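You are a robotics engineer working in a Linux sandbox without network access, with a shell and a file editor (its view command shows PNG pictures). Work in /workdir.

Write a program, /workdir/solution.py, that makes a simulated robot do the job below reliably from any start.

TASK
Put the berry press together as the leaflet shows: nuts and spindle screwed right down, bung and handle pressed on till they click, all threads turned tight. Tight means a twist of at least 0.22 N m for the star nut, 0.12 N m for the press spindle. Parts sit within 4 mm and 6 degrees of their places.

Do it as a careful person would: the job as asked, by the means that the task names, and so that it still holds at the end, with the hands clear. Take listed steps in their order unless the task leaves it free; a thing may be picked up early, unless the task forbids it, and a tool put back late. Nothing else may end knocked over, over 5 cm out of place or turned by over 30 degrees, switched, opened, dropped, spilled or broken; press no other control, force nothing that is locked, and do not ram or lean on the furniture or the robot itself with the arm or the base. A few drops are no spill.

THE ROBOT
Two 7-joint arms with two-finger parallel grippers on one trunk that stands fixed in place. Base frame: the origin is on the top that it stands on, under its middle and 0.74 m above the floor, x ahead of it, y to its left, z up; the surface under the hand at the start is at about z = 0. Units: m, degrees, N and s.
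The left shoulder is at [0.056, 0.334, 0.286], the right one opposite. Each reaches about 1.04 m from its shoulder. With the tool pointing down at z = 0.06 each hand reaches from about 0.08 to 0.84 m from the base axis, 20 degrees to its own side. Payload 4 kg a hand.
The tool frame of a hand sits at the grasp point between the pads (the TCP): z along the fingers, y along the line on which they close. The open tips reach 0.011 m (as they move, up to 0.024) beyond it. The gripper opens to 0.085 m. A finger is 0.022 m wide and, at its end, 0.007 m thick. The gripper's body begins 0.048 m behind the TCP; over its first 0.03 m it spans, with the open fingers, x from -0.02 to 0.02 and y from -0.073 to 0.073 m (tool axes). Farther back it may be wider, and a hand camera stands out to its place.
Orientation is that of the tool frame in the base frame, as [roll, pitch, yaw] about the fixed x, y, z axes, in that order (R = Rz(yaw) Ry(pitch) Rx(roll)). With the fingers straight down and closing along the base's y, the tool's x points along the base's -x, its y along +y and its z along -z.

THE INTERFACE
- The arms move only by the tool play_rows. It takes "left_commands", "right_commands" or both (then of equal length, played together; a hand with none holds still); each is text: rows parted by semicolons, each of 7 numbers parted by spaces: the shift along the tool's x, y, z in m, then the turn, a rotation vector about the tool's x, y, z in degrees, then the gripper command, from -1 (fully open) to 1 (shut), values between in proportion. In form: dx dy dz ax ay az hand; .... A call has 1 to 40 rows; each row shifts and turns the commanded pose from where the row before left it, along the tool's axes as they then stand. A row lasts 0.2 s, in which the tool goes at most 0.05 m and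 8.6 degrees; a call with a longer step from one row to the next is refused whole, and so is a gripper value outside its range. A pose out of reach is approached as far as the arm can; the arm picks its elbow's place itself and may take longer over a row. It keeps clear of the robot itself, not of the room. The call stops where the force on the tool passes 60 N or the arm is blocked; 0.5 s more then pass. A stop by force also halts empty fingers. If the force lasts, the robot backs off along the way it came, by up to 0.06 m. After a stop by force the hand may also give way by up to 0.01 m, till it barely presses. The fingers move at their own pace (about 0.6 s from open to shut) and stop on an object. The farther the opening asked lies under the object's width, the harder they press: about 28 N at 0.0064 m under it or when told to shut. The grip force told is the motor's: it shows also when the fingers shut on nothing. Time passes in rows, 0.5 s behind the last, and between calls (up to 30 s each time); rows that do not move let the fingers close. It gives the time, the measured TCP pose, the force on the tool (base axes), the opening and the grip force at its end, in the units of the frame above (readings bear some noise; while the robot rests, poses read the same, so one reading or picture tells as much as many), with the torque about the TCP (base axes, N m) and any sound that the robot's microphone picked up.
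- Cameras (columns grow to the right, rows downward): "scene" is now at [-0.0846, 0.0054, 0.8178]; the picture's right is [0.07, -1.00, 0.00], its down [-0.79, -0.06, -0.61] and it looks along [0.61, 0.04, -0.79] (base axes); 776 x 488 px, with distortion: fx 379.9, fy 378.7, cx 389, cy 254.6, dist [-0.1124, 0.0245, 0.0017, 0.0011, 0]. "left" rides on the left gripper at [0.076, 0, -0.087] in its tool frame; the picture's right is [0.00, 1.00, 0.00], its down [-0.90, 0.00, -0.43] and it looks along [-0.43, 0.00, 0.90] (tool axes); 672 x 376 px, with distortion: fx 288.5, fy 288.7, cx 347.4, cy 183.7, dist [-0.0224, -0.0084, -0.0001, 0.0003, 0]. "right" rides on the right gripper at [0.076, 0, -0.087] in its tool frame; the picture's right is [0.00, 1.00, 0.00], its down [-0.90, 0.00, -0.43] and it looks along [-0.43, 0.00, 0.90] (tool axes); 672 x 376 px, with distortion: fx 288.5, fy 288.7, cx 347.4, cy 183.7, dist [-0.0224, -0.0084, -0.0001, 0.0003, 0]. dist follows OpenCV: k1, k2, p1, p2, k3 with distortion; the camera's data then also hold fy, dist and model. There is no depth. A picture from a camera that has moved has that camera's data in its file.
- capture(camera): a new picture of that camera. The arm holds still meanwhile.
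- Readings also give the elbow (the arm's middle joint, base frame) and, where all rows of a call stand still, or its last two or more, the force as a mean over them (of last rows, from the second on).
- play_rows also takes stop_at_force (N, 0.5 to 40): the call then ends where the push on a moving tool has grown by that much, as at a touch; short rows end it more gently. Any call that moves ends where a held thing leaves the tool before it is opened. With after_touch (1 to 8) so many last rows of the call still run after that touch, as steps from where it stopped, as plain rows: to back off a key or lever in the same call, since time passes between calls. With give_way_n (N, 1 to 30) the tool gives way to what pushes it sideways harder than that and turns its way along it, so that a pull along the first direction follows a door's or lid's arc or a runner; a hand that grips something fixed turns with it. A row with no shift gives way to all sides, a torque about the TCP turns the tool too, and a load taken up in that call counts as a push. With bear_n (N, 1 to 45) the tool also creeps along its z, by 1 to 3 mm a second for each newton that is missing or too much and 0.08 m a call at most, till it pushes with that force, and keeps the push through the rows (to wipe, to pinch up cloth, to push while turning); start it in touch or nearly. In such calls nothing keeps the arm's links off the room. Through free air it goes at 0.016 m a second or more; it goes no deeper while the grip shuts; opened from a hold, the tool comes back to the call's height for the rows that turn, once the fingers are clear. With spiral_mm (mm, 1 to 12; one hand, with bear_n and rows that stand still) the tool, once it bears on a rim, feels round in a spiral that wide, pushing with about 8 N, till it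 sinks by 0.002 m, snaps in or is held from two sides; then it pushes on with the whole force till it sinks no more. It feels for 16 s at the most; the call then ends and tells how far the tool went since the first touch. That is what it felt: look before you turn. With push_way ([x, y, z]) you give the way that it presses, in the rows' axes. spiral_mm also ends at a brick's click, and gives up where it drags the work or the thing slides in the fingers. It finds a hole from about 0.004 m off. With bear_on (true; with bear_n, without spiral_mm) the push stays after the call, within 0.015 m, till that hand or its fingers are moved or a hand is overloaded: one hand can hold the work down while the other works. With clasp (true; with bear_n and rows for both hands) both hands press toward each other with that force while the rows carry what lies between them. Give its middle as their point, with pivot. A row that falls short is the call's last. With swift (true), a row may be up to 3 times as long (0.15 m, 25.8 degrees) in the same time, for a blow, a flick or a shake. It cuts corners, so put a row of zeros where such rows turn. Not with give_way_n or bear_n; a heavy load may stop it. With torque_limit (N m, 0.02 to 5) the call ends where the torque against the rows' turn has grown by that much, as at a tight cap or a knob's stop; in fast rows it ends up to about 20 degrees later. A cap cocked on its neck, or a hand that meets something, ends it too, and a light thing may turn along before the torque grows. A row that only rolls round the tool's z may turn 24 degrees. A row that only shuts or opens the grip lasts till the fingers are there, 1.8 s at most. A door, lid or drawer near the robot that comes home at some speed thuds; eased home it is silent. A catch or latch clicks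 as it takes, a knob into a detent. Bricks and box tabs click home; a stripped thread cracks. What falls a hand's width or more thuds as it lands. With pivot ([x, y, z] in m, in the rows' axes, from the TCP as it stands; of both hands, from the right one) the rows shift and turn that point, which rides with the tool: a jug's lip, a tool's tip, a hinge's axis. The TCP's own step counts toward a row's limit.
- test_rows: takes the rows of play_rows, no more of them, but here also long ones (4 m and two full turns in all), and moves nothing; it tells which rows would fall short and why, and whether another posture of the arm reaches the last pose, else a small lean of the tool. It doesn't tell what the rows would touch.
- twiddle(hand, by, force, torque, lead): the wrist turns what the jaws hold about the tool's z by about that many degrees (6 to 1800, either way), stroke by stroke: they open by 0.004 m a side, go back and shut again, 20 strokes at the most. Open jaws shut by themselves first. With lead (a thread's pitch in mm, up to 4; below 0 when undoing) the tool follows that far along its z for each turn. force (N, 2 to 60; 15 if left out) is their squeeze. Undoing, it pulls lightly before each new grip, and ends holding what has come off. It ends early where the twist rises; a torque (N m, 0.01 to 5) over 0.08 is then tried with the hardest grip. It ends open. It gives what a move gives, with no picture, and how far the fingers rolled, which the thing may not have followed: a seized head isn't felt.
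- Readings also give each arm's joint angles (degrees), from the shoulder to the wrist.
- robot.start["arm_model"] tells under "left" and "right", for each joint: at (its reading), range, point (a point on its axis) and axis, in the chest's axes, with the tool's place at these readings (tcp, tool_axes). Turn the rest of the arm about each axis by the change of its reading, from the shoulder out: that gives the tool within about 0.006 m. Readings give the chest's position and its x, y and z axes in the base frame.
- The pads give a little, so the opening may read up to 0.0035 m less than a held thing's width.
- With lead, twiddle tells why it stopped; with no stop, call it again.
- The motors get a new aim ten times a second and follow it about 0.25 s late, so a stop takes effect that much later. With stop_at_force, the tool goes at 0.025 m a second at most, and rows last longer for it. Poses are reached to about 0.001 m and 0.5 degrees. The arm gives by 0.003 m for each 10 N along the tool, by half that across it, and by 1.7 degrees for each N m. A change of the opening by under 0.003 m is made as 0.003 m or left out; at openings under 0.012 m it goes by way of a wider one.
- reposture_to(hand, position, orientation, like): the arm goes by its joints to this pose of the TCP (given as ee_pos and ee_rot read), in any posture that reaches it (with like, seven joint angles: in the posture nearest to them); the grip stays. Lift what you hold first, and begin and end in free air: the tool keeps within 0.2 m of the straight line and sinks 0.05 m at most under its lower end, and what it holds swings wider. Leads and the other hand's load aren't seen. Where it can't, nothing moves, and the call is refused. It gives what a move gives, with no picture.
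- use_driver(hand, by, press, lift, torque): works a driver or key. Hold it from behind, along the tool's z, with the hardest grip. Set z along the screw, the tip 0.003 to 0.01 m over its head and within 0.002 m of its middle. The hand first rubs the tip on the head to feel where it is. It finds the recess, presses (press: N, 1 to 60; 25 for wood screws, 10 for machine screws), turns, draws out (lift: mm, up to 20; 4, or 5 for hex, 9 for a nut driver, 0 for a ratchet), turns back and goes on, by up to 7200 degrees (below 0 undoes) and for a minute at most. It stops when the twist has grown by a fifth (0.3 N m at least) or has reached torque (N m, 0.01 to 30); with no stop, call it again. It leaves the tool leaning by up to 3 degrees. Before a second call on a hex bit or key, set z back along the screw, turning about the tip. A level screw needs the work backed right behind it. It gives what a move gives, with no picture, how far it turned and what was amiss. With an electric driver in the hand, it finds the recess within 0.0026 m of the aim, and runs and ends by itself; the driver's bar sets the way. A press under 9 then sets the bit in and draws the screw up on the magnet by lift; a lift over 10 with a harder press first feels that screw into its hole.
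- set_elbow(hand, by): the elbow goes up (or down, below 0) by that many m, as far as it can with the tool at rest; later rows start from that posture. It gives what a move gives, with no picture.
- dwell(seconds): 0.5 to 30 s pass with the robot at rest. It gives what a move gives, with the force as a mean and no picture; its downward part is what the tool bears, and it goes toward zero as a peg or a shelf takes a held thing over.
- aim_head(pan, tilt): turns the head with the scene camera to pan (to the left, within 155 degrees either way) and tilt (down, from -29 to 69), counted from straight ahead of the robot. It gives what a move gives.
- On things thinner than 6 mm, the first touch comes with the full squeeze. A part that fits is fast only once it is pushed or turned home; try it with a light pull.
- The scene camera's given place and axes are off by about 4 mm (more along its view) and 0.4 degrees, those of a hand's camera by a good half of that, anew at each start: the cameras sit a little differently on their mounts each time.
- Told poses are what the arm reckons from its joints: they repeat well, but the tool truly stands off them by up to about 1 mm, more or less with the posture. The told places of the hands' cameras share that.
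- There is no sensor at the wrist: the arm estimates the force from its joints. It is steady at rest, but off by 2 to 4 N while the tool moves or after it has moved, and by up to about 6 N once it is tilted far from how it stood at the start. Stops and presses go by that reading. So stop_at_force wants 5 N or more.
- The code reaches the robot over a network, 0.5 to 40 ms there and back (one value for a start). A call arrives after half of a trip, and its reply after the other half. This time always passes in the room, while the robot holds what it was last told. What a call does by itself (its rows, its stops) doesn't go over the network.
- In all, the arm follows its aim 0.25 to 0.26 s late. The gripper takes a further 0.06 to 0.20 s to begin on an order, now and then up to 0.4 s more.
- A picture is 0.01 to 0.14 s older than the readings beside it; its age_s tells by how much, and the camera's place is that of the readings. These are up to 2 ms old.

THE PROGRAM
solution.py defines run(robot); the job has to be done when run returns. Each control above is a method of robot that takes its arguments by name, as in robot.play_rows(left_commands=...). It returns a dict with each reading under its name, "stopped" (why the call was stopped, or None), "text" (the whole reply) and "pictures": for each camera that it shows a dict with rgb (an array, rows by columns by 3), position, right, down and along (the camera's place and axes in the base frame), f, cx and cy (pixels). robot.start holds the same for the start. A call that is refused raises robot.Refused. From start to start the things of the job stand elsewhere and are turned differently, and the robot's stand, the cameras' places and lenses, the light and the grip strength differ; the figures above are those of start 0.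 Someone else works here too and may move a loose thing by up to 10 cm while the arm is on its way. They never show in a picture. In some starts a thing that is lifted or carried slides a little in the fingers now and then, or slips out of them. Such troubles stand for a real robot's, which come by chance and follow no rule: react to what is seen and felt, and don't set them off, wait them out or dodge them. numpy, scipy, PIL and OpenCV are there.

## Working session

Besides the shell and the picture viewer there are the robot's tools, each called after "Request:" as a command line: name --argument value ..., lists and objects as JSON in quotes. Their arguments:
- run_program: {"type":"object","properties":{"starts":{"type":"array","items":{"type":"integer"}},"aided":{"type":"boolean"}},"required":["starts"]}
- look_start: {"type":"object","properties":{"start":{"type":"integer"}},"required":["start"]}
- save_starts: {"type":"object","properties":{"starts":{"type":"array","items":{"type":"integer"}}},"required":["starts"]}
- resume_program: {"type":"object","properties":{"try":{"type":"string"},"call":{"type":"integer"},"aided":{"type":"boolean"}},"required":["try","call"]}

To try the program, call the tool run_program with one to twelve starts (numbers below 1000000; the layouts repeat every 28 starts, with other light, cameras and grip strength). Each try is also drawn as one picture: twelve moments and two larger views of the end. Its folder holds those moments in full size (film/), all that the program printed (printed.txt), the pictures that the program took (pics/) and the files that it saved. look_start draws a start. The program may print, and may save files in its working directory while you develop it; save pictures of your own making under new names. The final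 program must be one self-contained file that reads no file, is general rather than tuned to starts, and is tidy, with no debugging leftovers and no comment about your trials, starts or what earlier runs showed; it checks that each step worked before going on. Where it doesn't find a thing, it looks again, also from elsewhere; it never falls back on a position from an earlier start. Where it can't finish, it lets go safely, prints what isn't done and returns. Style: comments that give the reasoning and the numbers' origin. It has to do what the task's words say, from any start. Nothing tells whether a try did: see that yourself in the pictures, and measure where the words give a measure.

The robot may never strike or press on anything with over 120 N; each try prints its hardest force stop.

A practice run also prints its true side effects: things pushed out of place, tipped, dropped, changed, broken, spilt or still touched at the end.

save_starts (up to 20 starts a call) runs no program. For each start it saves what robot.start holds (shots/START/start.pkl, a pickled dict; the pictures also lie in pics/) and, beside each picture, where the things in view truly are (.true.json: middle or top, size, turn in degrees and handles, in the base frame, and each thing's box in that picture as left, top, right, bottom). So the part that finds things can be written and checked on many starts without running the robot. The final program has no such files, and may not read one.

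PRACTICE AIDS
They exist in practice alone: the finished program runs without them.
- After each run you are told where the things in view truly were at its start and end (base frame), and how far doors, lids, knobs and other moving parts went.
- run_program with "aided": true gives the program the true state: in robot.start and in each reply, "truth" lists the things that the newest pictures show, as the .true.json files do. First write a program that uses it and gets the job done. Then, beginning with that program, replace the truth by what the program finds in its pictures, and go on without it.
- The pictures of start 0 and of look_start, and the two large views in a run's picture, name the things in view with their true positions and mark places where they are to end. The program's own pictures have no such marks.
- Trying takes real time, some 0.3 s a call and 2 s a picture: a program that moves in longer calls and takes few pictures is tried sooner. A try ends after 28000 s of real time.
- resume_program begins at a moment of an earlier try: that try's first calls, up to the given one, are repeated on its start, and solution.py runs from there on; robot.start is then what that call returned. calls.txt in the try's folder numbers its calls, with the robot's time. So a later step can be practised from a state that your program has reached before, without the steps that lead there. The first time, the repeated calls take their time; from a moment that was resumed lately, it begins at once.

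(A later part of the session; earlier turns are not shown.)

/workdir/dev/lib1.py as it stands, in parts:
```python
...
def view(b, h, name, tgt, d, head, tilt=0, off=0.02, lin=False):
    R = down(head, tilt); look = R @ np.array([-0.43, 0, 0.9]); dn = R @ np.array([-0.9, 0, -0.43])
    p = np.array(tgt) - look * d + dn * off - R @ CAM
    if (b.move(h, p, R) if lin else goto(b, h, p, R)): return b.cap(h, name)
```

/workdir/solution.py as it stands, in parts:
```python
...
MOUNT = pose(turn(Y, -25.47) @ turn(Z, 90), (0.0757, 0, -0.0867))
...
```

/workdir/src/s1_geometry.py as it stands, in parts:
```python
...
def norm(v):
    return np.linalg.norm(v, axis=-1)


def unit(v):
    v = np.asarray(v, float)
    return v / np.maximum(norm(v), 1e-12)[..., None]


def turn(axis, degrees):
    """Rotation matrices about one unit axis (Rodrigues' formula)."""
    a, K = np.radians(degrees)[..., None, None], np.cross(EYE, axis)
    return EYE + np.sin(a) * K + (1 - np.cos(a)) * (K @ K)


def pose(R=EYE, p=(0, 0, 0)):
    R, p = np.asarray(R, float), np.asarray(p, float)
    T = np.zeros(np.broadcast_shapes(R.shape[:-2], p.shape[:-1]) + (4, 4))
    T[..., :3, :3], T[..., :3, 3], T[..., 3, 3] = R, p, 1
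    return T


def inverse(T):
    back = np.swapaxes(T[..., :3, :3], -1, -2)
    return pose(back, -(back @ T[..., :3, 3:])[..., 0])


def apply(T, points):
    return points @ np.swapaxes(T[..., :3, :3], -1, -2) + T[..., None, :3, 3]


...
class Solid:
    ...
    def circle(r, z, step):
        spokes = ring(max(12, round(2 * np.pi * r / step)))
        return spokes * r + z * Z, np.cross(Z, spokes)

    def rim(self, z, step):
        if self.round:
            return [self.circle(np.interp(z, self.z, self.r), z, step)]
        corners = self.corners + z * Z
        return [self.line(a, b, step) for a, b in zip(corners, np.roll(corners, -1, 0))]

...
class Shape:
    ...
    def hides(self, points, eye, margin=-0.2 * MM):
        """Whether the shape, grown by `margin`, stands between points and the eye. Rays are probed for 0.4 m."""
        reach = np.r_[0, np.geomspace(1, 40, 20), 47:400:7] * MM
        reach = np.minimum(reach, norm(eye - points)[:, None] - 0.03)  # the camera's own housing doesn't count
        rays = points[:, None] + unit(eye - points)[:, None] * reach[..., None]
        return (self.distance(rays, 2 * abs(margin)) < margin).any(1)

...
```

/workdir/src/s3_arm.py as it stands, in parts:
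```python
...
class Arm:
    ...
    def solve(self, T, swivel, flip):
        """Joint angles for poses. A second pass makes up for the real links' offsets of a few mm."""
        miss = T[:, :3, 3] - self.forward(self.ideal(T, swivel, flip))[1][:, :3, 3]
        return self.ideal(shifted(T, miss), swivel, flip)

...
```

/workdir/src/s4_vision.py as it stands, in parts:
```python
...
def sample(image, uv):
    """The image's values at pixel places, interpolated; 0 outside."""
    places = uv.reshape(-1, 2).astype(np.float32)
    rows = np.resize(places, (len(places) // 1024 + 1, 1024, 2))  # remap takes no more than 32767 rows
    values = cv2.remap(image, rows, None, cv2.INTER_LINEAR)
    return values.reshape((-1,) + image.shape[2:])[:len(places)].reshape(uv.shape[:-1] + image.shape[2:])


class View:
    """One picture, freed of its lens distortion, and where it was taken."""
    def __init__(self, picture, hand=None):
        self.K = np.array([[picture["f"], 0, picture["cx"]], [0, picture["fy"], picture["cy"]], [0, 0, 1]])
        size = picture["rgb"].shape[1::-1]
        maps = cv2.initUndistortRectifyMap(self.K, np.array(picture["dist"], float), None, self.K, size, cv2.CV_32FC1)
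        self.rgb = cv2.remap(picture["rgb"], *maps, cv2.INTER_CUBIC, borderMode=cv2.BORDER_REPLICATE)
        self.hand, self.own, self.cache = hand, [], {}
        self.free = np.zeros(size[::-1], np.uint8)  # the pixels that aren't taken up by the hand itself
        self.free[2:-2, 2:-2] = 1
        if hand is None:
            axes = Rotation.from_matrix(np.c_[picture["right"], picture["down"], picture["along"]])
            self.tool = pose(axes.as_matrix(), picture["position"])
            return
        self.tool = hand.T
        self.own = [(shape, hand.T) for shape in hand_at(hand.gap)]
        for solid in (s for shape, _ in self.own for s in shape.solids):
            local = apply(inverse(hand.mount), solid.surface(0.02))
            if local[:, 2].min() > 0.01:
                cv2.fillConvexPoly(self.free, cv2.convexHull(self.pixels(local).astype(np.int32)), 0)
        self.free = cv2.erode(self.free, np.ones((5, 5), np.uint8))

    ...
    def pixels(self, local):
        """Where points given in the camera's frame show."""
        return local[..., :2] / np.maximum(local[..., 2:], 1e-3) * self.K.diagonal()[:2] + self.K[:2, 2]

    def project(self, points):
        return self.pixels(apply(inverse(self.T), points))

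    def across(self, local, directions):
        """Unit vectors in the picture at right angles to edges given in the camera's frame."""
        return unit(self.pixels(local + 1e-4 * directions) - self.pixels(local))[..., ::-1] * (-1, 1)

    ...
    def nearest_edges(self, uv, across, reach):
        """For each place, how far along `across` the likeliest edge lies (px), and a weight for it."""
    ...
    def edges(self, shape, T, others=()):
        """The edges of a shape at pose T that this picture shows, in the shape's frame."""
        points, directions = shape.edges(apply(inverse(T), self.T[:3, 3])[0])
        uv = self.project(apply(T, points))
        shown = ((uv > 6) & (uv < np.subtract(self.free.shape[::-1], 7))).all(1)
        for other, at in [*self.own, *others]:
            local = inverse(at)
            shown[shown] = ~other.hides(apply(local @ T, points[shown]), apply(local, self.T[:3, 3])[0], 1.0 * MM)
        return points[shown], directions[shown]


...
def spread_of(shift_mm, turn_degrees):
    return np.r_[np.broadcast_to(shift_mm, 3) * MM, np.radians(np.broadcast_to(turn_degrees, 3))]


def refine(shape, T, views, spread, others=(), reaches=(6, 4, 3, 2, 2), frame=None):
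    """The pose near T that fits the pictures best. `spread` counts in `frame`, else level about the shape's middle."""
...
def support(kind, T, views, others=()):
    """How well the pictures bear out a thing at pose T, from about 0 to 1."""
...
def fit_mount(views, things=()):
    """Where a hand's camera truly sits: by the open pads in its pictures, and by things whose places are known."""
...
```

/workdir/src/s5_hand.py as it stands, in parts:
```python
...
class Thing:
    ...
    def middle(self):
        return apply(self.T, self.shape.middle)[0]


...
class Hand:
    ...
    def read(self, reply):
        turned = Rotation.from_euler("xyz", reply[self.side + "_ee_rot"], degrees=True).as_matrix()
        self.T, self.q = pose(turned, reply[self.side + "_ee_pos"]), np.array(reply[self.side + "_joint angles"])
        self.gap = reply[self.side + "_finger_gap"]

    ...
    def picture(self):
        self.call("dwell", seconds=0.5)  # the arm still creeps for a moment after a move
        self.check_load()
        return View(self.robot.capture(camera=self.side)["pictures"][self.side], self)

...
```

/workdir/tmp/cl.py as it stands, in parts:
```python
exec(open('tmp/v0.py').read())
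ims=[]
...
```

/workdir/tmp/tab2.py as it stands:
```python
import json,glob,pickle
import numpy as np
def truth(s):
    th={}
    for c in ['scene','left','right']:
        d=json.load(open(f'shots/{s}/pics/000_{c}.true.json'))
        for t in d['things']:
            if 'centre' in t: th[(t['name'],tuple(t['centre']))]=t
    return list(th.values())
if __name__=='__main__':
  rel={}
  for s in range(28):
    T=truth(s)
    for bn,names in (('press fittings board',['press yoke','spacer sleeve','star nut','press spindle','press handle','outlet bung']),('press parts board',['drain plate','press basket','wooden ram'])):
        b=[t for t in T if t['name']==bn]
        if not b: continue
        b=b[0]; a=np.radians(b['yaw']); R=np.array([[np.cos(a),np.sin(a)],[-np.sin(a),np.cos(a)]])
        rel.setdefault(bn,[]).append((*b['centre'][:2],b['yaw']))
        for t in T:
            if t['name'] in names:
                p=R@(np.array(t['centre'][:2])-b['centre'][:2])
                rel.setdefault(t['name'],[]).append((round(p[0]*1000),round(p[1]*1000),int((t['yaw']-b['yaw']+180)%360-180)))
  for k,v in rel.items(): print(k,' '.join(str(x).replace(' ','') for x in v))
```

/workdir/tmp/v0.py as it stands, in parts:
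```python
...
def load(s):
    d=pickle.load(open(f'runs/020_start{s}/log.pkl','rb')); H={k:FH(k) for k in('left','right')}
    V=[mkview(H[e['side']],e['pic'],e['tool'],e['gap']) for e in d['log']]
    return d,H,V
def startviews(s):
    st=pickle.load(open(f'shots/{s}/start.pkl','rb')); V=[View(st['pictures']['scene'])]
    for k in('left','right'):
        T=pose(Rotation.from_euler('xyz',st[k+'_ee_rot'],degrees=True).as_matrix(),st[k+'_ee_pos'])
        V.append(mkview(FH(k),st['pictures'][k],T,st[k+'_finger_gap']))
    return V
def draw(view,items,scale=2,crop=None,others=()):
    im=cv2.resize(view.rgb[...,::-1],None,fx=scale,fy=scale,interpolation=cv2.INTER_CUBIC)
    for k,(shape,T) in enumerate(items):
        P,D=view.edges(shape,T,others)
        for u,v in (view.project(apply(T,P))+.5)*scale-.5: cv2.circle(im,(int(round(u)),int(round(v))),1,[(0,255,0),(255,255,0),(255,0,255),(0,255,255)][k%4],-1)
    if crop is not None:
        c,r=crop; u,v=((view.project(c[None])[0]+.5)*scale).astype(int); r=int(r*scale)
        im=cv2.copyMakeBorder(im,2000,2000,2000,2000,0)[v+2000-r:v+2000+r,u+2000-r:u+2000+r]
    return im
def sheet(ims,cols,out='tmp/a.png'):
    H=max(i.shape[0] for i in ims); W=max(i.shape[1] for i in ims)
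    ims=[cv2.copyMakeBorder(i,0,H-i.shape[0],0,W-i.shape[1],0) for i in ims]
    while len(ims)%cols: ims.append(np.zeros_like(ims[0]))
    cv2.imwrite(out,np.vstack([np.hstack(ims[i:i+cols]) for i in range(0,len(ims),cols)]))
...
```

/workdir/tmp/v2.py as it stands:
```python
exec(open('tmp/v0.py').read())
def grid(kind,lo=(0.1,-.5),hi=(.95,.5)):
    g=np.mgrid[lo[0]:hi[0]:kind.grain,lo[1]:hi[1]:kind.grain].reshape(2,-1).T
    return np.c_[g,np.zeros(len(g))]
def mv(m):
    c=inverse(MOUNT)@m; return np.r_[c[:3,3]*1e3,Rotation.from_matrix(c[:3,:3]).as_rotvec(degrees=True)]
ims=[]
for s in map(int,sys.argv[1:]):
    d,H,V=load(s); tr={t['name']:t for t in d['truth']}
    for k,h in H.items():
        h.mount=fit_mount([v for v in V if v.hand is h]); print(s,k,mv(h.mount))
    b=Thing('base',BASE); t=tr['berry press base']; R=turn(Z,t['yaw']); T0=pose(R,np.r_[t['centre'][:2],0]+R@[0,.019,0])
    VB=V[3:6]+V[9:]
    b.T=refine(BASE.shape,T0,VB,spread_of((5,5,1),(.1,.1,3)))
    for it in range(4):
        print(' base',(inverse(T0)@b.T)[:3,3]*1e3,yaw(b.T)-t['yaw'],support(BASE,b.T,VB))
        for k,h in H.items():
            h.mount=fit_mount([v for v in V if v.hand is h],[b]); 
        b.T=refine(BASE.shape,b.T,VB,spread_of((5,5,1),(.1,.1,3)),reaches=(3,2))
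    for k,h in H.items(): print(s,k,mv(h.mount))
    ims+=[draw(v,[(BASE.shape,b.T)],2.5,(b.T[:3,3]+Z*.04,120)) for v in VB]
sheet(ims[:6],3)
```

View /workdir/tmp/a.png

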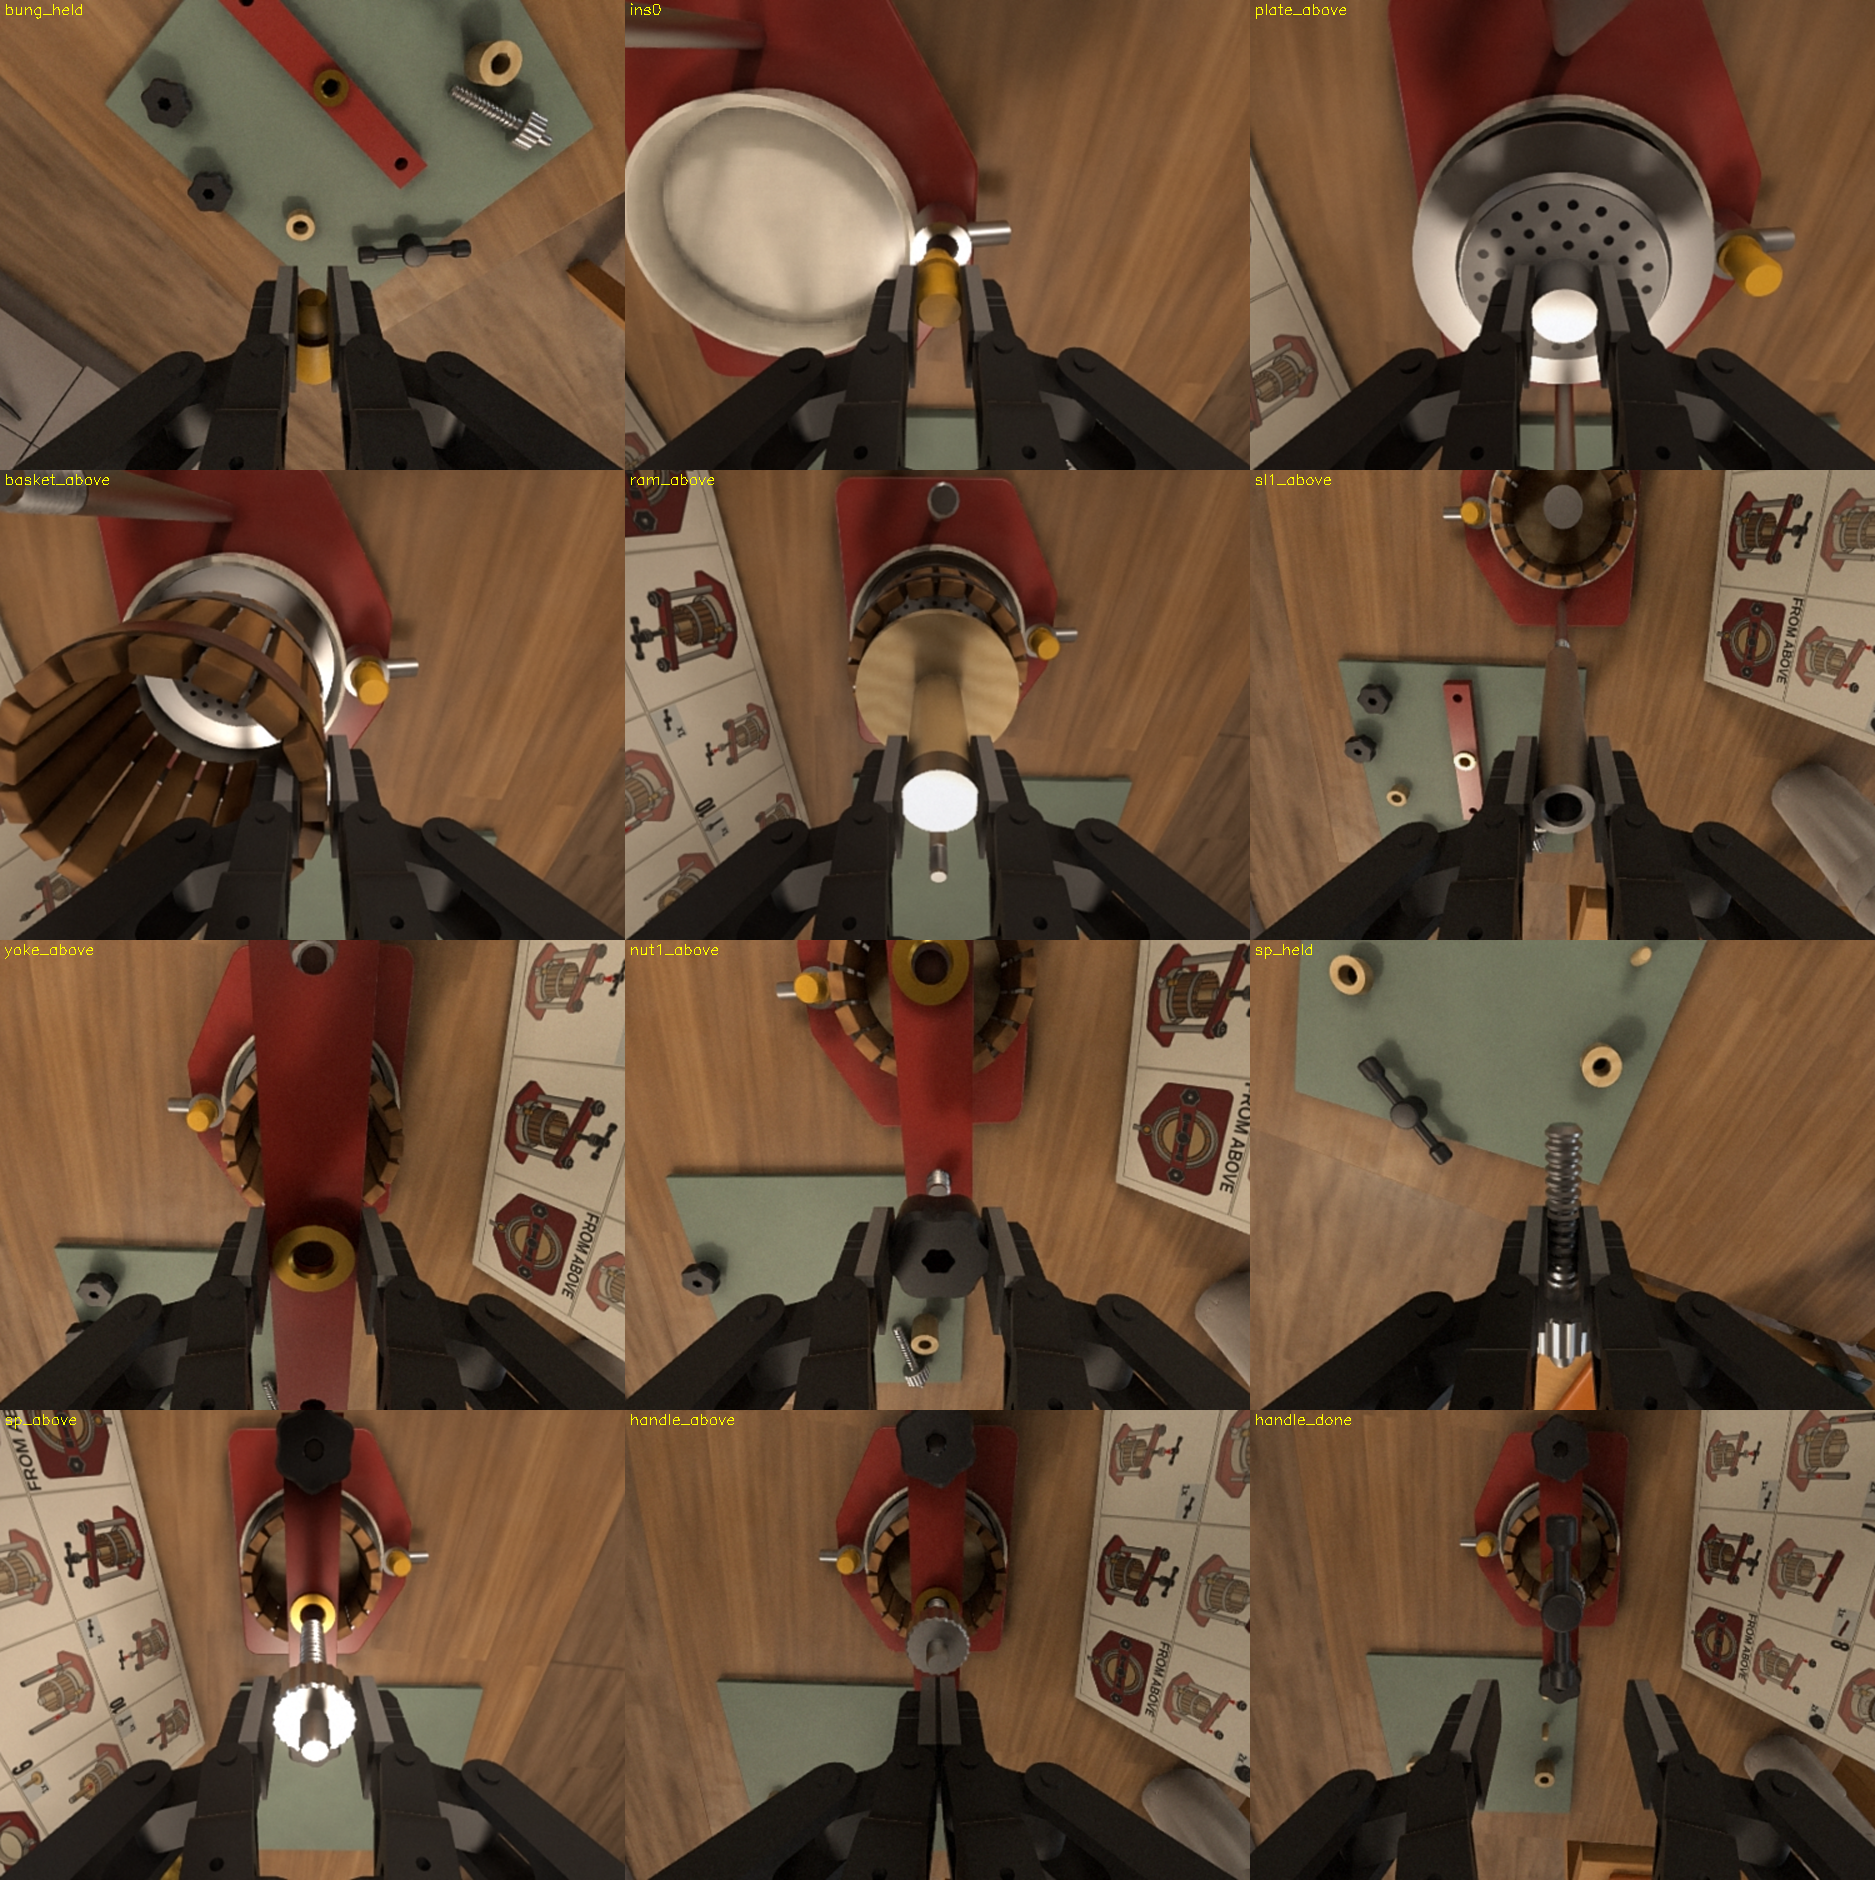

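```bash
cd /workdir && python - <<'E'
s=open('/workdir/src/s4_vision.py').read()
old=s[s.index("        uv = self.project(apply(T, points))\n        shown = ((uv > 6)"):s.index("        for other, at in [*self.own, *others]:")]
new='''        uv = self.project(apply(T, points))
        shown, own = ((uv > 6) & (uv < np.subtract(self.free.shape[::-1], 7))).all(1), self.own
        if norm(apply(T, shape.middle)[0] - self.tool[:3, 3]) > shape.size / 2 + 0.03:  # it lies beyond the fingers
            shown, own = shown & (sample(self.free, uv) > 0), []
'''
s=s.replace(old,new).replace("in [*self.own, *others]:","in [*own, *others]:")
open('/workdir/src/s4_vision.py','w').write(s)
E
cat > tmp/dims.py <<'E'
def groups(shape,eye):
    out=[]
    for k,s in enumerate(shape.solids):
        Rs=s.T[:3,:3]
        def add(name,P,D,N,zed=True):
            P=apply(s.T,P); D=D@Rs.T; N=N@Rs.T; ok=~shape.hides(P,eye)
            if ok.any(): out.append((name,P[ok],D[ok],N[ok],np.tile(Rs[:,2]*zed,(ok.sum(),1))))
        for j in s.rims:
            z=s.z[j]
            for m,(P,D) in enumerate(s.rim(z,shape.step)):
                add(f'{k} rim{j} z{z*1e3:.1f}'+(f' r{s.r[j]*1e3:.1f}' if s.round else f' side{m}'),P,D,unit(P*(1,1,0)) if s.round else np.tile(s.normals[m],(len(P),1)))
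            if s.bore:
                P,D=s.circle(s.bore,z,shape.step); add(f'{k} bore{j} z{z*1e3:.1f} r{s.bore*1e3:.1f}',P,D,unit(P*(1,1,0)))
        if s.sides and s.round:
            rims=s.rims; s.rims=(); P,D=s.edges(eye,shape.step); s.rims=rims
            if len(P):
                P=apply(inverse(s.T),P); add(f'{k} side r{s.r.mean()*1e3:.1f}',P,D@Rs,unit(P*(1,1,0)),False)
    return out
def measure(shape,inst,reach=3,zs=.3,tilt=.1):
    """inst: list of (T, views, others)"""
    rows=[]; names={}
    for n,(T,views,others) in enumerate(inst):
        for v in views:
            A=inverse(v.T)@T
            for name,P,D,N,Zd in groups(shape,inverse(A)[:3,3]):
                vis=v.edges(type('S',(),dict(edges=lambda s,e:(P,np.arange(len(P))),middle=shape.middle,size=shape.size))(),T,others)[1]
                if not len(vis): continue
                P,D,N,Zd=P[vis],D[vis],N[vis],Zd[vis]
                L=apply(A,P); uv=v.pixels(L); ac=v.across(L,D@A[:3,:3].T); off,w=v.nearest_edges(uv,ac,reach)
                pull=ac*v.K.diagonal()[:2]/L[:,2:]; pull=np.c_[pull,-(pull*L[:,:2]).sum(1)/L[:,2]]@A[:3,:3]
                pw=pull@T[:3,:3].T; Pw=(P-shape.middle)@T[:3,:3].T
                rows.append((n,names.setdefault(name,len(names)),np.c_[pw,np.cross(Pw,pw)],np.c_[(pull*N).sum(1),(pull*Zd).sum(1)],off,w))
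    m=6*len(inst); J=[]
    for n,g,a,b,off,w in rows:
        j=np.zeros((len(a),m+2*len(names))); j[:,6*n:6*n+6]=a; j[:,m+2*g:m+2*g+2]=b; J.append(j)
    J=np.concatenate(J); off=np.concatenate([r[4] for r in rows]); W=np.concatenate([r[5] for r in rows]); G=np.concatenate([[r[1]]*len(r[4]) for r in rows])
    pr=np.r_[np.tile(spread_of((3,3,zs),(tilt,tilt,5)),len(inst)),np.full(2*len(names),.002)]; x=np.zeros(len(pr))
    for sc in(3,1.5,1,.7,.7):
        w=W/4/(1+((off-J@x)/sc)**2); Hs=J.T*w@J+np.diag(pr**-2.); x=np.linalg.solve(Hs,J.T*w@off)
    sd=np.sqrt(np.diag(np.linalg.inv(Hs)))
    for name,g in sorted(names.items()):
        s=G==g
        if s.sum()>15: print(f'  {name:28s} dr {x[m+2*g]*1e3:5.1f}±{sd[m+2*g]*1e3:.1f} dz {x[m+2*g+1]*1e3:5.1f}±{sd[m+2*g+1]*1e3:.1f}  n {s.sum():5d} good {(W[s]/(1+((off-J@x)[s]/.7)**2)).mean():.2f}')
E
cat > tmp/v7.py <<'E'
exec(open('tmp/v0.py').read()); exec(open('tmp/dims.py').read())
K={'base':BASE,'basket':BASKET,'plate':PLATE,'ram':RAM,'yoke':YOKE,'sleeve':SLEEVE,'handle':HANDLE,'spindle':SPINDLE,'nut':NUT,'bung':BUNG,'leaflet':LEAFLET}
D={}
for s in(1,2,6,21,24,26):
    d,H,V=load(s)
    for k,h in H.items(): h.mount=fit_mount([v for v in V if v.hand is h])
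    D[s]=(d,V,list({(t['name'],tuple(np.round(t['centre'],2))):t for t in d['truth']+[t for e in d['log'] for t in e['truth']] if 'tilt' in t}.values()))
for n in sys.argv[1:]:
    kind=K[n]; inst=[]; ims=[]
    for s,(d,V,TR) in D.items():
        for t in TR:
            if not t['name'].endswith(n): continue
            c=np.array(t['centre']); views=sorted(V,key=lambda v:norm(v.T[:3,3]-c))
            if n=='base': R=turn(Z,t['yaw']); T0=[pose(R,c*(1,1,0)+R@[0,.019,0])]
            elif t['tilt']==0 and n not in('nut',): T0=[pose(turn(Z,t['yaw']),c-Z*t['size'][2]/2)]
            elif t['tilt'] in(0,180,82,93,94,90): 
                Rs=turn(Z,np.arange(0,360,10 if t['tilt'] else 10))@turn(X,t['tilt']); T0=pose(Rs,c-Rs@kind.shape.middle)
            else: continue
            T=max(T0,key=lambda T:support(kind,T,views)) if len(T0)>1 else T0[0]
            T=refine(kind.shape,T,views,spread_of((2,2,.01),(.01,.01,5)),reaches=(3,2,2)); inst.append((T,views,()))
            good=[v for v in views if len(v.edges(kind.shape,T)[0])>.3*len(kind.shape.edges(apply(inverse(T),v.T[:3,3])[0])[0])]
            for v in good[:2]:
                r=.6*kind.shape.size*288/norm(v.T[:3,3]-c); ims.append(draw(v,[(kind.shape,T)],155/r,(c,r)))
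    print(n,len(inst),np.round([support(kind,T,v) for T,v,_ in inst],2)); measure(kind.shape,inst,zs=.02,tilt=.02); sheet(ims[:18],6,f'tmp/d_{n}.png')
E
python tmp/v7.py base basket plate ram
```

```text
base 6 [0.59 0.54 0.53 0.51 0.5  0.49]
  0 rim0 z0.0 side0            dr   0.6±0.2 dz   2.6±0.6  n  1307 good 0.34
  0 rim0 z0.0 side1            dr   0.3±0.2 dz   2.3±0.7  n   859 good 0.34
  0 rim0 z0.0 side2            dr  -0.3±0.3 dz   1.9±0.8  n   483 good 0.41
  0 rim0 z0.0 side3            dr  -0.8±0.4 dz  -0.0±1.3  n   281 good 0.28
  0 rim0 z0.0 side4            dr  -0.4±0.4 dz   1.1±0.9  n   293 good 0.37
  0 rim0 z0.0 side5            dr  -0.9±0.2 dz   1.8±0.7  n   551 good 0.36
  0 rim1 z18.0 side0           dr   0.2±0.1 dz  -2.4±0.2  n  2433 good 0.38
  0 rim1 z18.0 side1           dr   0.4±0.1 dz  -2.1±0.3  n  1520 good 0.40
  0 rim1 z18.0 side2           dr  -0.0±0.1 dz  -2.7±0.2  n  1095 good 0.41
  0 rim1 z18.0 side3           dr  -0.3±0.2 dz  -2.4±0.4  n   566 good 0.35
  0 rim1 z18.0 side4           dr  -0.1±0.1 dz  -2.6±0.2  n  1045 good 0.41
  0 rim1 z18.0 side5           dr   0.1±0.1 dz  -2.8±0.3  n  1457 good 0.40
  1 bore0 z18.0 r61.0          dr  -0.5±0.4 dz  -0.1±2.0  n    84 good 0.55
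  1 bore1 z42.0 r61.0          dr   0.7±0.1 dz  -0.5±0.1  n  4764 good 0.43
  1 rim0 z18.0 r65.0           dr   0.3±0.1 dz  -1.1±0.3  n  2117 good 0.55
  1 rim1 z42.0 r65.0           dr   0.3±0.0 dz  -1.3±0.1  n  5073 good 0.60
  1 side r65.0                 dr   0.3±0.1 dz   0.0±2.0  n   584 good 0.64
  3 bore0 z18.0 r6.2           dr  -1.2±0.8 dz  -0.9±1.8  n    67 good 0.45
  3 bore1 z42.0 r6.2           dr  -0.5±0.1 dz  -2.3±0.3  n   568 good 0.54
  3 rim0 z18.0 r13.0           dr  -0.3±0.4 dz  -1.2±1.0  n   322 good 0.25
  3 rim1 z42.0 r13.0           dr   0.1±0.1 dz  -1.7±0.2  n   955 good 0.51
  3 side r13.0                 dr  -0.2±0.2 dz   0.0±2.0  n   447 good 0.48
  4 rim0 z18.0 r5.0            dr  -0.1±0.3 dz  -1.1±0.7  n   334 good 0.36
  4 rim1 z177.0 r5.0           dr  -0.7±0.2 dz  -1.2±0.3  n   244 good 0.39
  4 side r5.0                  dr  -0.3±0.1 dz   0.0±2.0  n  3255 good 0.46
  5 rim0 z18.0 r5.0            dr  -0.1±0.3 dz  -1.1±0.8  n   351 good 0.36
  5 rim1 z177.0 r5.0           dr  -0.5±0.1 dz  -0.9±0.2  n   282 good 0.36
  5 side r5.0                  dr  -0.1±0.0 dz   0.0±2.0  n  3595 good 0.46
basket 5 [0.37 0.33 0.37 0.32 0.35]
  0 bore0 z0.0 r43.2           dr   0.3±0.4 dz  -1.8±0.8  n   414 good 0.41
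  0 bore1 z85.0 r43.2          dr  -0.0±0.1 dz  -2.2±0.2  n  1115 good 0.63
  0 rim0 z0.0 r50.8            dr   0.2±0.2 dz  -0.7±0.5  n  1233 good 0.31
  0 rim1 z85.0 r50.8           dr   0.2±0.1 dz  -2.1±0.2  n  1321 good 0.43
  0 side r50.8                 dr   0.1±0.1 dz   0.0±2.0  n  1041 good 0.50
plate 6 [0.66 0.66 0.59 0.64 0.6  0.6 ]
  0 rim0 z0.0 r58.0            dr   0.2±0.1 dz   2.3±0.3  n  2327 good 0.62
  0 rim1 z6.0 r58.0            dr   0.5±0.0 dz  -2.0±0.1  n  4609 good 0.61
  0 side r58.0                 dr   0.4±0.2 dz   0.0±2.0  n   146 good 0.65
  1 rim0 z6.0 r42.0            dr  -0.2±0.1 dz  -1.7±0.2  n  2941 good 0.52
  1 rim1 z10.0 r39.6           dr  -0.0±0.1 dz  -1.9±0.1  n  3129 good 0.51
  1 side r40.8                 dr   0.3±0.5 dz   0.0±2.0  n   147 good 0.28
  2 rim0 z10.0 r11.0           dr   0.0±0.2 dz  -1.2±0.6  n   468 good 0.50
  2 rim1 z30.0 r11.0           dr   0.2±0.1 dz  -1.5±0.3  n   798 good 0.50
  2 side r11.0                 dr   0.0±0.2 dz   0.0±2.0  n   500 good 0.42
ram 5 [0.7  0.63 0.66 0.66 0.54]
  0 rim0 z0.0 r41.5            dr  -0.7±0.2 dz  -1.0±0.4  n  1218 good 0.45
  0 rim1 z10.0 r41.5           dr   0.2±0.1 dz  -0.8±0.2  n  2157 good 0.61
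  0 side r41.5                 dr   0.1±0.2 dz   0.0±2.0  n   156 good 0.67
  1 rim0 z10.0 r12.0           dr  -0.2±0.3 dz  -0.7±0.6  n   388 good 0.42
  1 rim1 z91.0 r12.0           dr   0.3±0.1 dz  -1.4±0.2  n   445 good 0.54
  1 side r12.0                 dr  -0.1±0.1 dz   0.0±2.0  n  1317 good 0.48
```

```bash
cd /workdir && python - <<'E'
s=open('/workdir/src/s4_vision.py').read()
s=s.replace('''        self.K = np.array([[picture["f"], 0, picture["cx"]], [0, picture["fy"], picture["cy"]], [0, 0, 1]])
''','''        # cx and cy count from the first pixel's corner, OpenCV from its middle.
        self.K = np.array([[picture["f"], 0, picture["cx"] - 0.5], [0, picture["fy"], picture["cy"] - 0.5], [0, 0, 1]])
''')
open('/workdir/src/s4_vision.py','w').write(s)
E
python tmp/v7.py base plate ram | grep -v side[0-9]; python tmp/v2.py 1 2 6 21 24 26 | awk 'NR%8==0 || NR%8==7 || NR%8==6'; grep -n "cx" dev/g0.py dev/lib*.py dev/cam.py | head
```

```text
base 6 [0.62 0.56 0.55 0.54 0.52 0.5 ]
  1 bore0 z18.0 r61.0          dr  -0.7±0.4 dz  -0.1±2.0  n    86 good 0.61
  1 bore1 z42.0 r61.0          dr   0.6±0.1 dz  -0.4±0.1  n  4760 good 0.45
  1 rim0 z18.0 r65.0           dr   0.2±0.1 dz  -1.0±0.3  n  2113 good 0.58
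  1 rim1 z42.0 r65.0           dr   0.3±0.0 dz  -1.0±0.1  n  5064 good 0.64
  1 side r65.0                 dr   0.2±0.1 dz   0.0±2.0  n   584 good 0.67
  3 bore0 z18.0 r6.2           dr  -1.1±0.8 dz  -0.9±1.7  n    67 good 0.47
  3 bore1 z42.0 r6.2           dr  -0.5±0.1 dz  -2.1±0.3  n   568 good 0.58
  3 rim0 z18.0 r13.0           dr  -0.3±0.4 dz  -1.1±1.0  n   320 good 0.27
  3 rim1 z42.0 r13.0           dr   0.1±0.1 dz  -1.4±0.2  n   954 good 0.53
  3 side r13.0                 dr  -0.2±0.2 dz   0.0±2.0  n   445 good 0.49
  4 rim0 z18.0 r5.0            dr  -0.2±0.3 dz  -0.9±0.7  n   335 good 0.39
  4 rim1 z177.0 r5.0           dr  -0.8±0.2 dz  -1.2±0.3  n   250 good 0.41
  4 side r5.0                  dr  -0.3±0.1 dz   0.0±2.0  n  3255 good 0.47
  5 rim0 z18.0 r5.0            dr  -0.2±0.3 dz  -0.9±0.7  n   352 good 0.39
  5 rim1 z177.0 r5.0           dr  -0.6±0.1 dz  -0.9±0.2  n   285 good 0.37
  5 side r5.0                  dr  -0.1±0.0 dz   0.0±2.0  n  3598 good 0.47
plate 6 [0.68 0.69 0.62 0.68 0.63 0.62]
  0 rim0 z0.0 r58.0            dr   0.2±0.1 dz   2.7±0.3  n  2320 good 0.61
  0 rim1 z6.0 r58.0            dr   0.5±0.0 dz  -1.5±0.1  n  4609 good 0.64
  0 side r58.0                 dr   0.4±0.2 dz   0.0±2.0  n   147 good 0.68
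  1 rim0 z6.0 r42.0            dr  -0.1±0.1 dz  -1.3±0.2  n  2929 good 0.54
  1 rim1 z10.0 r39.6           dr  -0.1±0.1 dz  -1.6±0.1  n  3122 good 0.54
  1 side r40.8                 dr   0.6±0.5 dz   0.0±2.0  n   148 good 0.28
  2 rim0 z10.0 r11.0           dr  -0.1±0.2 dz  -0.9±0.6  n   467 good 0.52
  2 rim1 z30.0 r11.0           dr   0.2±0.1 dz  -1.2±0.3  n   797 good 0.52
  2 side r11.0                 dr  -0.0±0.2 dz   0.0±2.0  n   503 good 0.45
ram 5 [0.7  0.66 0.67 0.68 0.57]
  0 rim0 z0.0 r41.5            dr  -0.7±0.2 dz  -0.7±0.4  n  1214 good 0.47
  0 rim1 z10.0 r41.5           dr   0.2±0.1 dz  -0.3±0.2  n  2165 good 0.64
  0 side r41.5                 dr   0.0±0.2 dz   0.0±2.0  n   156 good 0.72
  1 rim0 z10.0 r12.0           dr  -0.2±0.3 dz  -0.2±0.6  n   386 good 0.44
  1 rim1 z91.0 r12.0           dr   0.3±0.1 dz  -1.1±0.2  n   446 good 0.55
  1 side r12.0                 dr  -0.1±0.1 dz   0.0±2.0  n  1334 good 0.50
 base [-0.19 -0.32 -0.53] 0.218885479632263 0.6867355541437141
1 left [ 0.44 -1.49  3.08 -0.16  0.09  0.13]
1 right [ 1.13  2.07 -1.27  0.11  0.15  0.19]
 base [-0.39 -0.1  -0.12] 0.2378779840170182 0.6279174436593306
2 left [ 0.24  1.29 -1.31  0.03 -0.13 -0.16]
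2 right [ 1.23  1.18 -4.28 -0.29  0.08 -0.21]
 base [-0.26 -0.34 -1.97] 0.6060938214583587 0.6571154491511443
6 left [-0.04  0.99 -3.01 -0.06 -0.23 -0.1 ]
6 right [ 0.91 -2.83  2.01 -0.01 -0.07 -0.03]
 base [-0.02  0.2  -0.67] -0.35998454104814925 0.6162102493787803
21 left [-0.95 -1.96 -0.36 -0.06 -0.02  0.23]
21 right [ 0.92 -1.7  -2.66 -0.08 -0.03 -0.18]
 base [-0.04  0.38 -1.54] 0.320382427890916 0.6293751224443805
24 left [-0.96 -1.57 -5.35 -0.31  0.02  0.04]
24 right [ 0.14  0.36  2.18  0.04  0.09 -0.02]
 base [ 1.47 -0.6  -0.52] -0.2324565168363577 0.5471655938137467
26 left [ 0.03 -0.11  0.51 -0.01  0.03 -0.06]
26 right [ 2.42  0.31  1.8  -0.24 -0.11  0.  ]
dev/g0.py:86:        self.rgb = pic['rgb']; self.K = np.array([[pic['f'], 0, pic['cx']], [0, pic['fy'], pic['cy']], [0, 0, 1.]]); self.dist = np.array(pic['dist'], float)
dev/cam.py:7:        s.K = np.array([[pic['f'], 0, pic['cx']], [0, pic['fy'], pic['cy']], [0, 0, 1.]]); s.dist = np.array(pic['dist'], float)
```

```bash
cd /workdir && cat > tmp/v8.py <<'E'
exec(open('tmp/v0.py').read())
def mv(m):
    c=inverse(MOUNT)@m; return np.r_[c[:3,3]*1e3,Rotation.from_matrix(c[:3,:3]).as_rotvec(degrees=True)]
M=[];N=[]
for s in range(28):
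    st=pickle.load(open(f'shots/{s}/start.pkl','rb'))
    for v in startviews(s)[1:]: M.append(mv(fit_mount([v]))); N.append(mv(inverse(v.tool)@View(st['pictures'][v.hand.side]).T))
M=np.array(M); print(M.mean(0),M.std(0),np.median(M,0)); print(np.mean(N,0),np.std(N,0))
E
python tmp/v8.py;  python tmp/v7.py yoke sleeve handle spindle nut bung leaflet
```

```text
[ 0.06 -0.29 -0.23  0.01 -0.02 -0.02] [1.26 1.28 2.48 0.04 0.05 0.07] [ 0.14  0.01 -0.06  0.01 -0.02 -0.03]
[-0.03  0.01  0.05 -0.02  0.    0.01] [0.38 0.4  0.28 0.06 0.06 0.06]bash:  3387 Killed                     python tmp/v7.py yoke sleeve handle spindle nut bung leaflet
```

```bash
cd /workdir && python - <<'E'
s=open('tmp/v0.py').read()
old=s[s.index("def draw("):s.index("def sheet(")]
new='''def draw(view,items,scale=2,crop=None,others=()):
    size=np.array(view.rgb.shape[1::-1])*scale; o=np.zeros(2)
    if crop is not None:
        c,r=crop; o=view.project(c[None])[0]-r; size=np.array([2*r,2*r])*scale
    im=cv2.warpAffine(view.rgb[...,::-1].copy(),np.c_[np.eye(2)*scale,-o*scale],tuple(int(round(x)) for x in size),flags=cv2.INTER_CUBIC)
    for k,(shape,T) in enumerate(items):
        P,D=view.edges(shape,T,others)
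        for u,v in (view.project(apply(T,P))-o)*scale: cv2.circle(im,(int(round(u)),int(round(v))),1,[(0,255,0),(255,255,0),(255,0,255),(0,255,255)][k%4],-1)
    return im
'''
open('tmp/v0.py','w').write(s.replace(old,new))
E
python tmp/v7.py yoke sleeve handle spindle nut bung leaflet basket; python -c "
import cv2,numpy as np
cv2.imwrite('tmp/a.png',np.vstack([cv2.imread(f'tmp/d_{n}.png')[:h,:1860] for n,h in (('handle',620),('spindle',310),('nut',310),('bung',310),('basket',310))]))"
```

```text
yoke 6 [0.61 0.69 0.58 0.56 0.5  0.72]
  0 rim0 z0.0 side0            dr   0.0±0.3 dz  -1.2±1.0  n   991 good 0.63
  0 rim0 z0.0 side1            dr  -0.3±0.6 dz   0.2±1.9  n    43 good 0.52
  0 rim0 z0.0 side2            dr  -0.0±0.2 dz  -1.7±0.4  n  1387 good 0.66
  0 rim0 z0.0 side3            dr  -0.5±0.3 dz  -1.6±0.6  n   334 good 0.51
  0 rim1 z16.0 side0           dr   0.1±0.1 dz  -2.8±0.2  n  2362 good 0.64
  0 rim1 z16.0 side1           dr  -0.2±0.3 dz  -1.1±0.5  n   270 good 0.52
  0 rim1 z16.0 side2           dr  -0.1±0.1 dz  -3.1±0.2  n  2473 good 0.64
  0 rim1 z16.0 side3           dr   0.2±0.2 dz  -2.0±0.4  n   438 good 0.49
  1 bore0 z16.0 r6.5           dr  -0.2±0.4 dz   1.8±0.9  n   207 good 0.59
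  1 bore1 z22.0 r6.5           dr  -0.5±0.2 dz  -2.6±0.3  n   471 good 0.55
  1 rim0 z16.0 r13.0           dr  -0.4±0.2 dz  -0.5±0.6  n   520 good 0.44
  1 rim1 z22.0 r13.0           dr   0.0±0.1 dz  -1.7±0.3  n   915 good 0.53
  1 side r13.0                 dr   0.1±0.3 dz   0.0±2.0  n   136 good 0.49
sleeve 12 [0.61 0.51 0.51 0.53 0.54 0.57 0.57 0.54 0.46 0.4  0.46 0.48]
  0 bore1 z132.0 r5.4          dr   0.0±0.1 dz  -1.5±0.2  n   697 good 0.49
  0 rim0 z0.0 r9.5             dr   0.0±0.2 dz  -1.3±0.4  n  1444 good 0.37
  0 rim1 z132.0 r9.5           dr  -0.0±0.1 dz  -1.0±0.1  n  1225 good 0.48
  0 side r9.5                  dr  -0.1±0.0 dz   0.0±2.0  n  8095 good 0.43
handle 5 [0.4  0.41 0.38 0.3  0.39]
  0 bore0 z0.0 r5.5            dr  -0.3±0.4 dz   0.4±0.6  n   115 good 0.39
  0 rim0 z0.0 r12.0            dr  -0.3±0.2 dz   0.0±0.3  n   586 good 0.51
  0 side r12.0                 dr  -0.7±0.2 dz   0.0±2.0  n   247 good 0.55
  1 rim1 z24.0 r12.0           dr  -0.8±0.2 dz  -1.6±0.3  n   688 good 0.40
  1 side r12.0                 dr  -0.6±0.3 dz   0.0±2.0  n   184 good 0.49
  2 side r5.0                  dr  -0.3±0.1 dz   0.0±2.0  n  1140 good 0.42
  3 rim0 z-52.0 r8.0           dr  -1.6±0.4 dz   0.0±0.3  n   367 good 0.47
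  3 rim1 z-38.0 r8.0           dr   0.2±0.3 dz   0.3±0.3  n   378 good 0.38
  3 side r8.0                  dr  -0.0±0.2 dz   0.0±2.0  n   279 good 0.48
  4 rim0 z38.0 r8.0            dr  -0.6±0.3 dz  -0.7±0.3  n   410 good 0.35
  4 rim1 z52.0 r8.0            dr  -1.4±0.3 dz  -0.6±0.3  n   493 good 0.46
  4 side r8.0                  dr  -0.4±0.2 dz   0.0±2.0  n   324 good 0.49
spindle 5 [0.25 0.2  0.3  0.24 0.17]
  0 rim0 z0.0 r6.0             dr  -0.8±0.4 dz  -0.4±0.7  n   427 good 0.26
  0 rim1 z60.0 r6.0            dr  -0.9±0.5 dz   0.4±0.7  n   196 good 0.35
  0 side r6.0                  dr  -0.9±0.1 dz   0.0±2.0  n  1667 good 0.40
  1 rim0 z60.0 r15.0           dr  -1.4±0.2 dz   0.1±0.6  n  1026 good 0.34
  1 rim1 z76.0 r15.0           dr  -0.9±0.2 dz  -0.1±0.6  n   892 good 0.37
  1 side r15.0                 dr  -0.6±0.2 dz   0.0±2.0  n   455 good 0.31
  2 rim0 z76.0 r5.0            dr  -0.7±0.6 dz  -0.9±0.7  n   115 good 0.48
  2 rim1 z92.0 r5.0            dr  -1.0±0.4 dz  -1.0±0.7  n   328 good 0.36
  2 side r5.0                  dr  -0.6±0.2 dz   0.0±2.0  n   323 good 0.39
nut 11 [0.48 0.45 0.48 0.47 0.4  0.4  0.38 0.45 0.4  0.43 0.49]
  0 bore0 z0.0 r4.6            dr   0.1±0.4 dz  -1.5±0.4  n   157 good 0.53
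  0 bore1 z8.0 r4.6            dr   0.1±0.4 dz  -0.9±0.9  n   176 good 0.35
  0 rim0 z0.0 r9.5             dr   0.5±0.3 dz  -1.4±0.3  n   602 good 0.50
  0 rim1 z8.0 r9.5             dr   0.1±0.8 dz  -1.5±0.5  n   116 good 0.34
  0 side r9.5                  dr   0.3±0.5 dz   0.0±2.0  n    51 good 0.37
  1 bore0 z8.0 r4.6            dr   0.1±0.4 dz  -0.9±0.9  n   176 good 0.35
  1 bore1 z22.0 r4.6           dr  -0.6±0.1 dz  -1.2±0.2  n  1140 good 0.61
  1 rim0 z8.0 r16.3            dr   0.2±0.1 dz  -1.5±0.2  n  2502 good 0.46
  1 rim1 z22.0 r16.3           dr   0.2±0.1 dz  -1.5±0.1  n  4144 good 0.40
  1 side r16.3                 dr   0.9±0.1 dz   0.0±2.0  n  1161 good 0.47
bung 4 [0.38 0.3  0.22 0.2 ]
  0 rim0 z0.0 r5.2             dr  -0.6±0.3 dz   0.4±0.7  n   387 good 0.49
  0 rim1 z14.0 r6.0            dr  -0.1±0.4 dz   0.8±0.8  n   227 good 0.41
  0 side r5.6                  dr   0.2±0.2 dz   0.0±2.0  n   339 good 0.56
  1 rim0 z14.0 r9.5            dr  -0.7±0.2 dz   0.5±0.7  n   558 good 0.44
  1 rim1 z17.0 r9.5            dr  -0.6±0.3 dz  -0.1±0.8  n   430 good 0.34
  1 side r9.5                  dr  -0.6±0.4 dz   0.0±2.0  n    74 good 0.46
  2 rim0 z17.0 r8.0            dr  -0.6±0.7 dz   0.3±0.8  n   113 good 0.27
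  2 rim1 z36.0 r8.0            dr  -1.3±0.3 dz   0.2±0.7  n   404 good 0.51
  2 side r8.0                  dr  -0.1±0.2 dz   0.0±2.0  n   432 good 0.57
leaflet 6 [0.63 0.46 0.54 0.51 0.53 0.5 ]
  0 rim0 z-210.0 side1         dr  -0.1±1.5 dz  -0.5±0.8  n    78 good 0.19
  0 rim0 z-210.0 side3         dr   0.7±0.7 dz  -0.8±0.6  n   228 good 0.53
  0 rim1 z210.0 side1          dr  -0.6±1.2 dz   0.6±0.7  n    81 good 0.41
  0 rim1 z210.0 side3          dr   0.5±0.7 dz   0.7±0.6  n   268 good 0.55
  1 rim0 z0.0 side0            dr  -0.5±0.7 dz   2.0±0.3  n  1144 good 0.64
  1 rim0 z0.0 side1            dr   0.6±0.7 dz   0.6±1.5  n    68 good 0.59
  1 rim0 z0.0 side3            dr   0.4±0.7 dz   1.3±1.2  n    94 good 0.66
  1 rim1 z5.0 side0            dr  -0.2±0.7 dz  -1.9±0.2  n  1320 good 0.67
  1 rim1 z5.0 side1            dr   1.0±0.7 dz  -1.1±1.2  n   100 good 0.41
  1 rim1 z5.0 side2            dr  -0.4±1.5 dz  -0.3±1.5  n    32 good 0.24
  1 rim1 z5.0 side3            dr   0.7±0.7 dz  -1.9±1.0  n   133 good 0.51
basket 5 [0.4  0.35 0.37 0.34 0.36]
  0 bore0 z0.0 r43.2           dr   0.3±0.4 dz  -1.5±0.8  n   412 good 0.42
  0 bore1 z85.0 r43.2          dr  -0.0±0.1 dz  -2.0±0.2  n  1119 good 0.66
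  0 rim0 z0.0 r50.8            dr   0.1±0.2 dz  -0.9±0.4  n  1233 good 0.33
  0 rim1 z85.0 r50.8           dr   0.2±0.1 dz  -1.9±0.2  n  1321 good 0.45
  0 side r50.8                 dr   0.1±0.1 dz   0.0±2.0  n  1041 good 0.49
```

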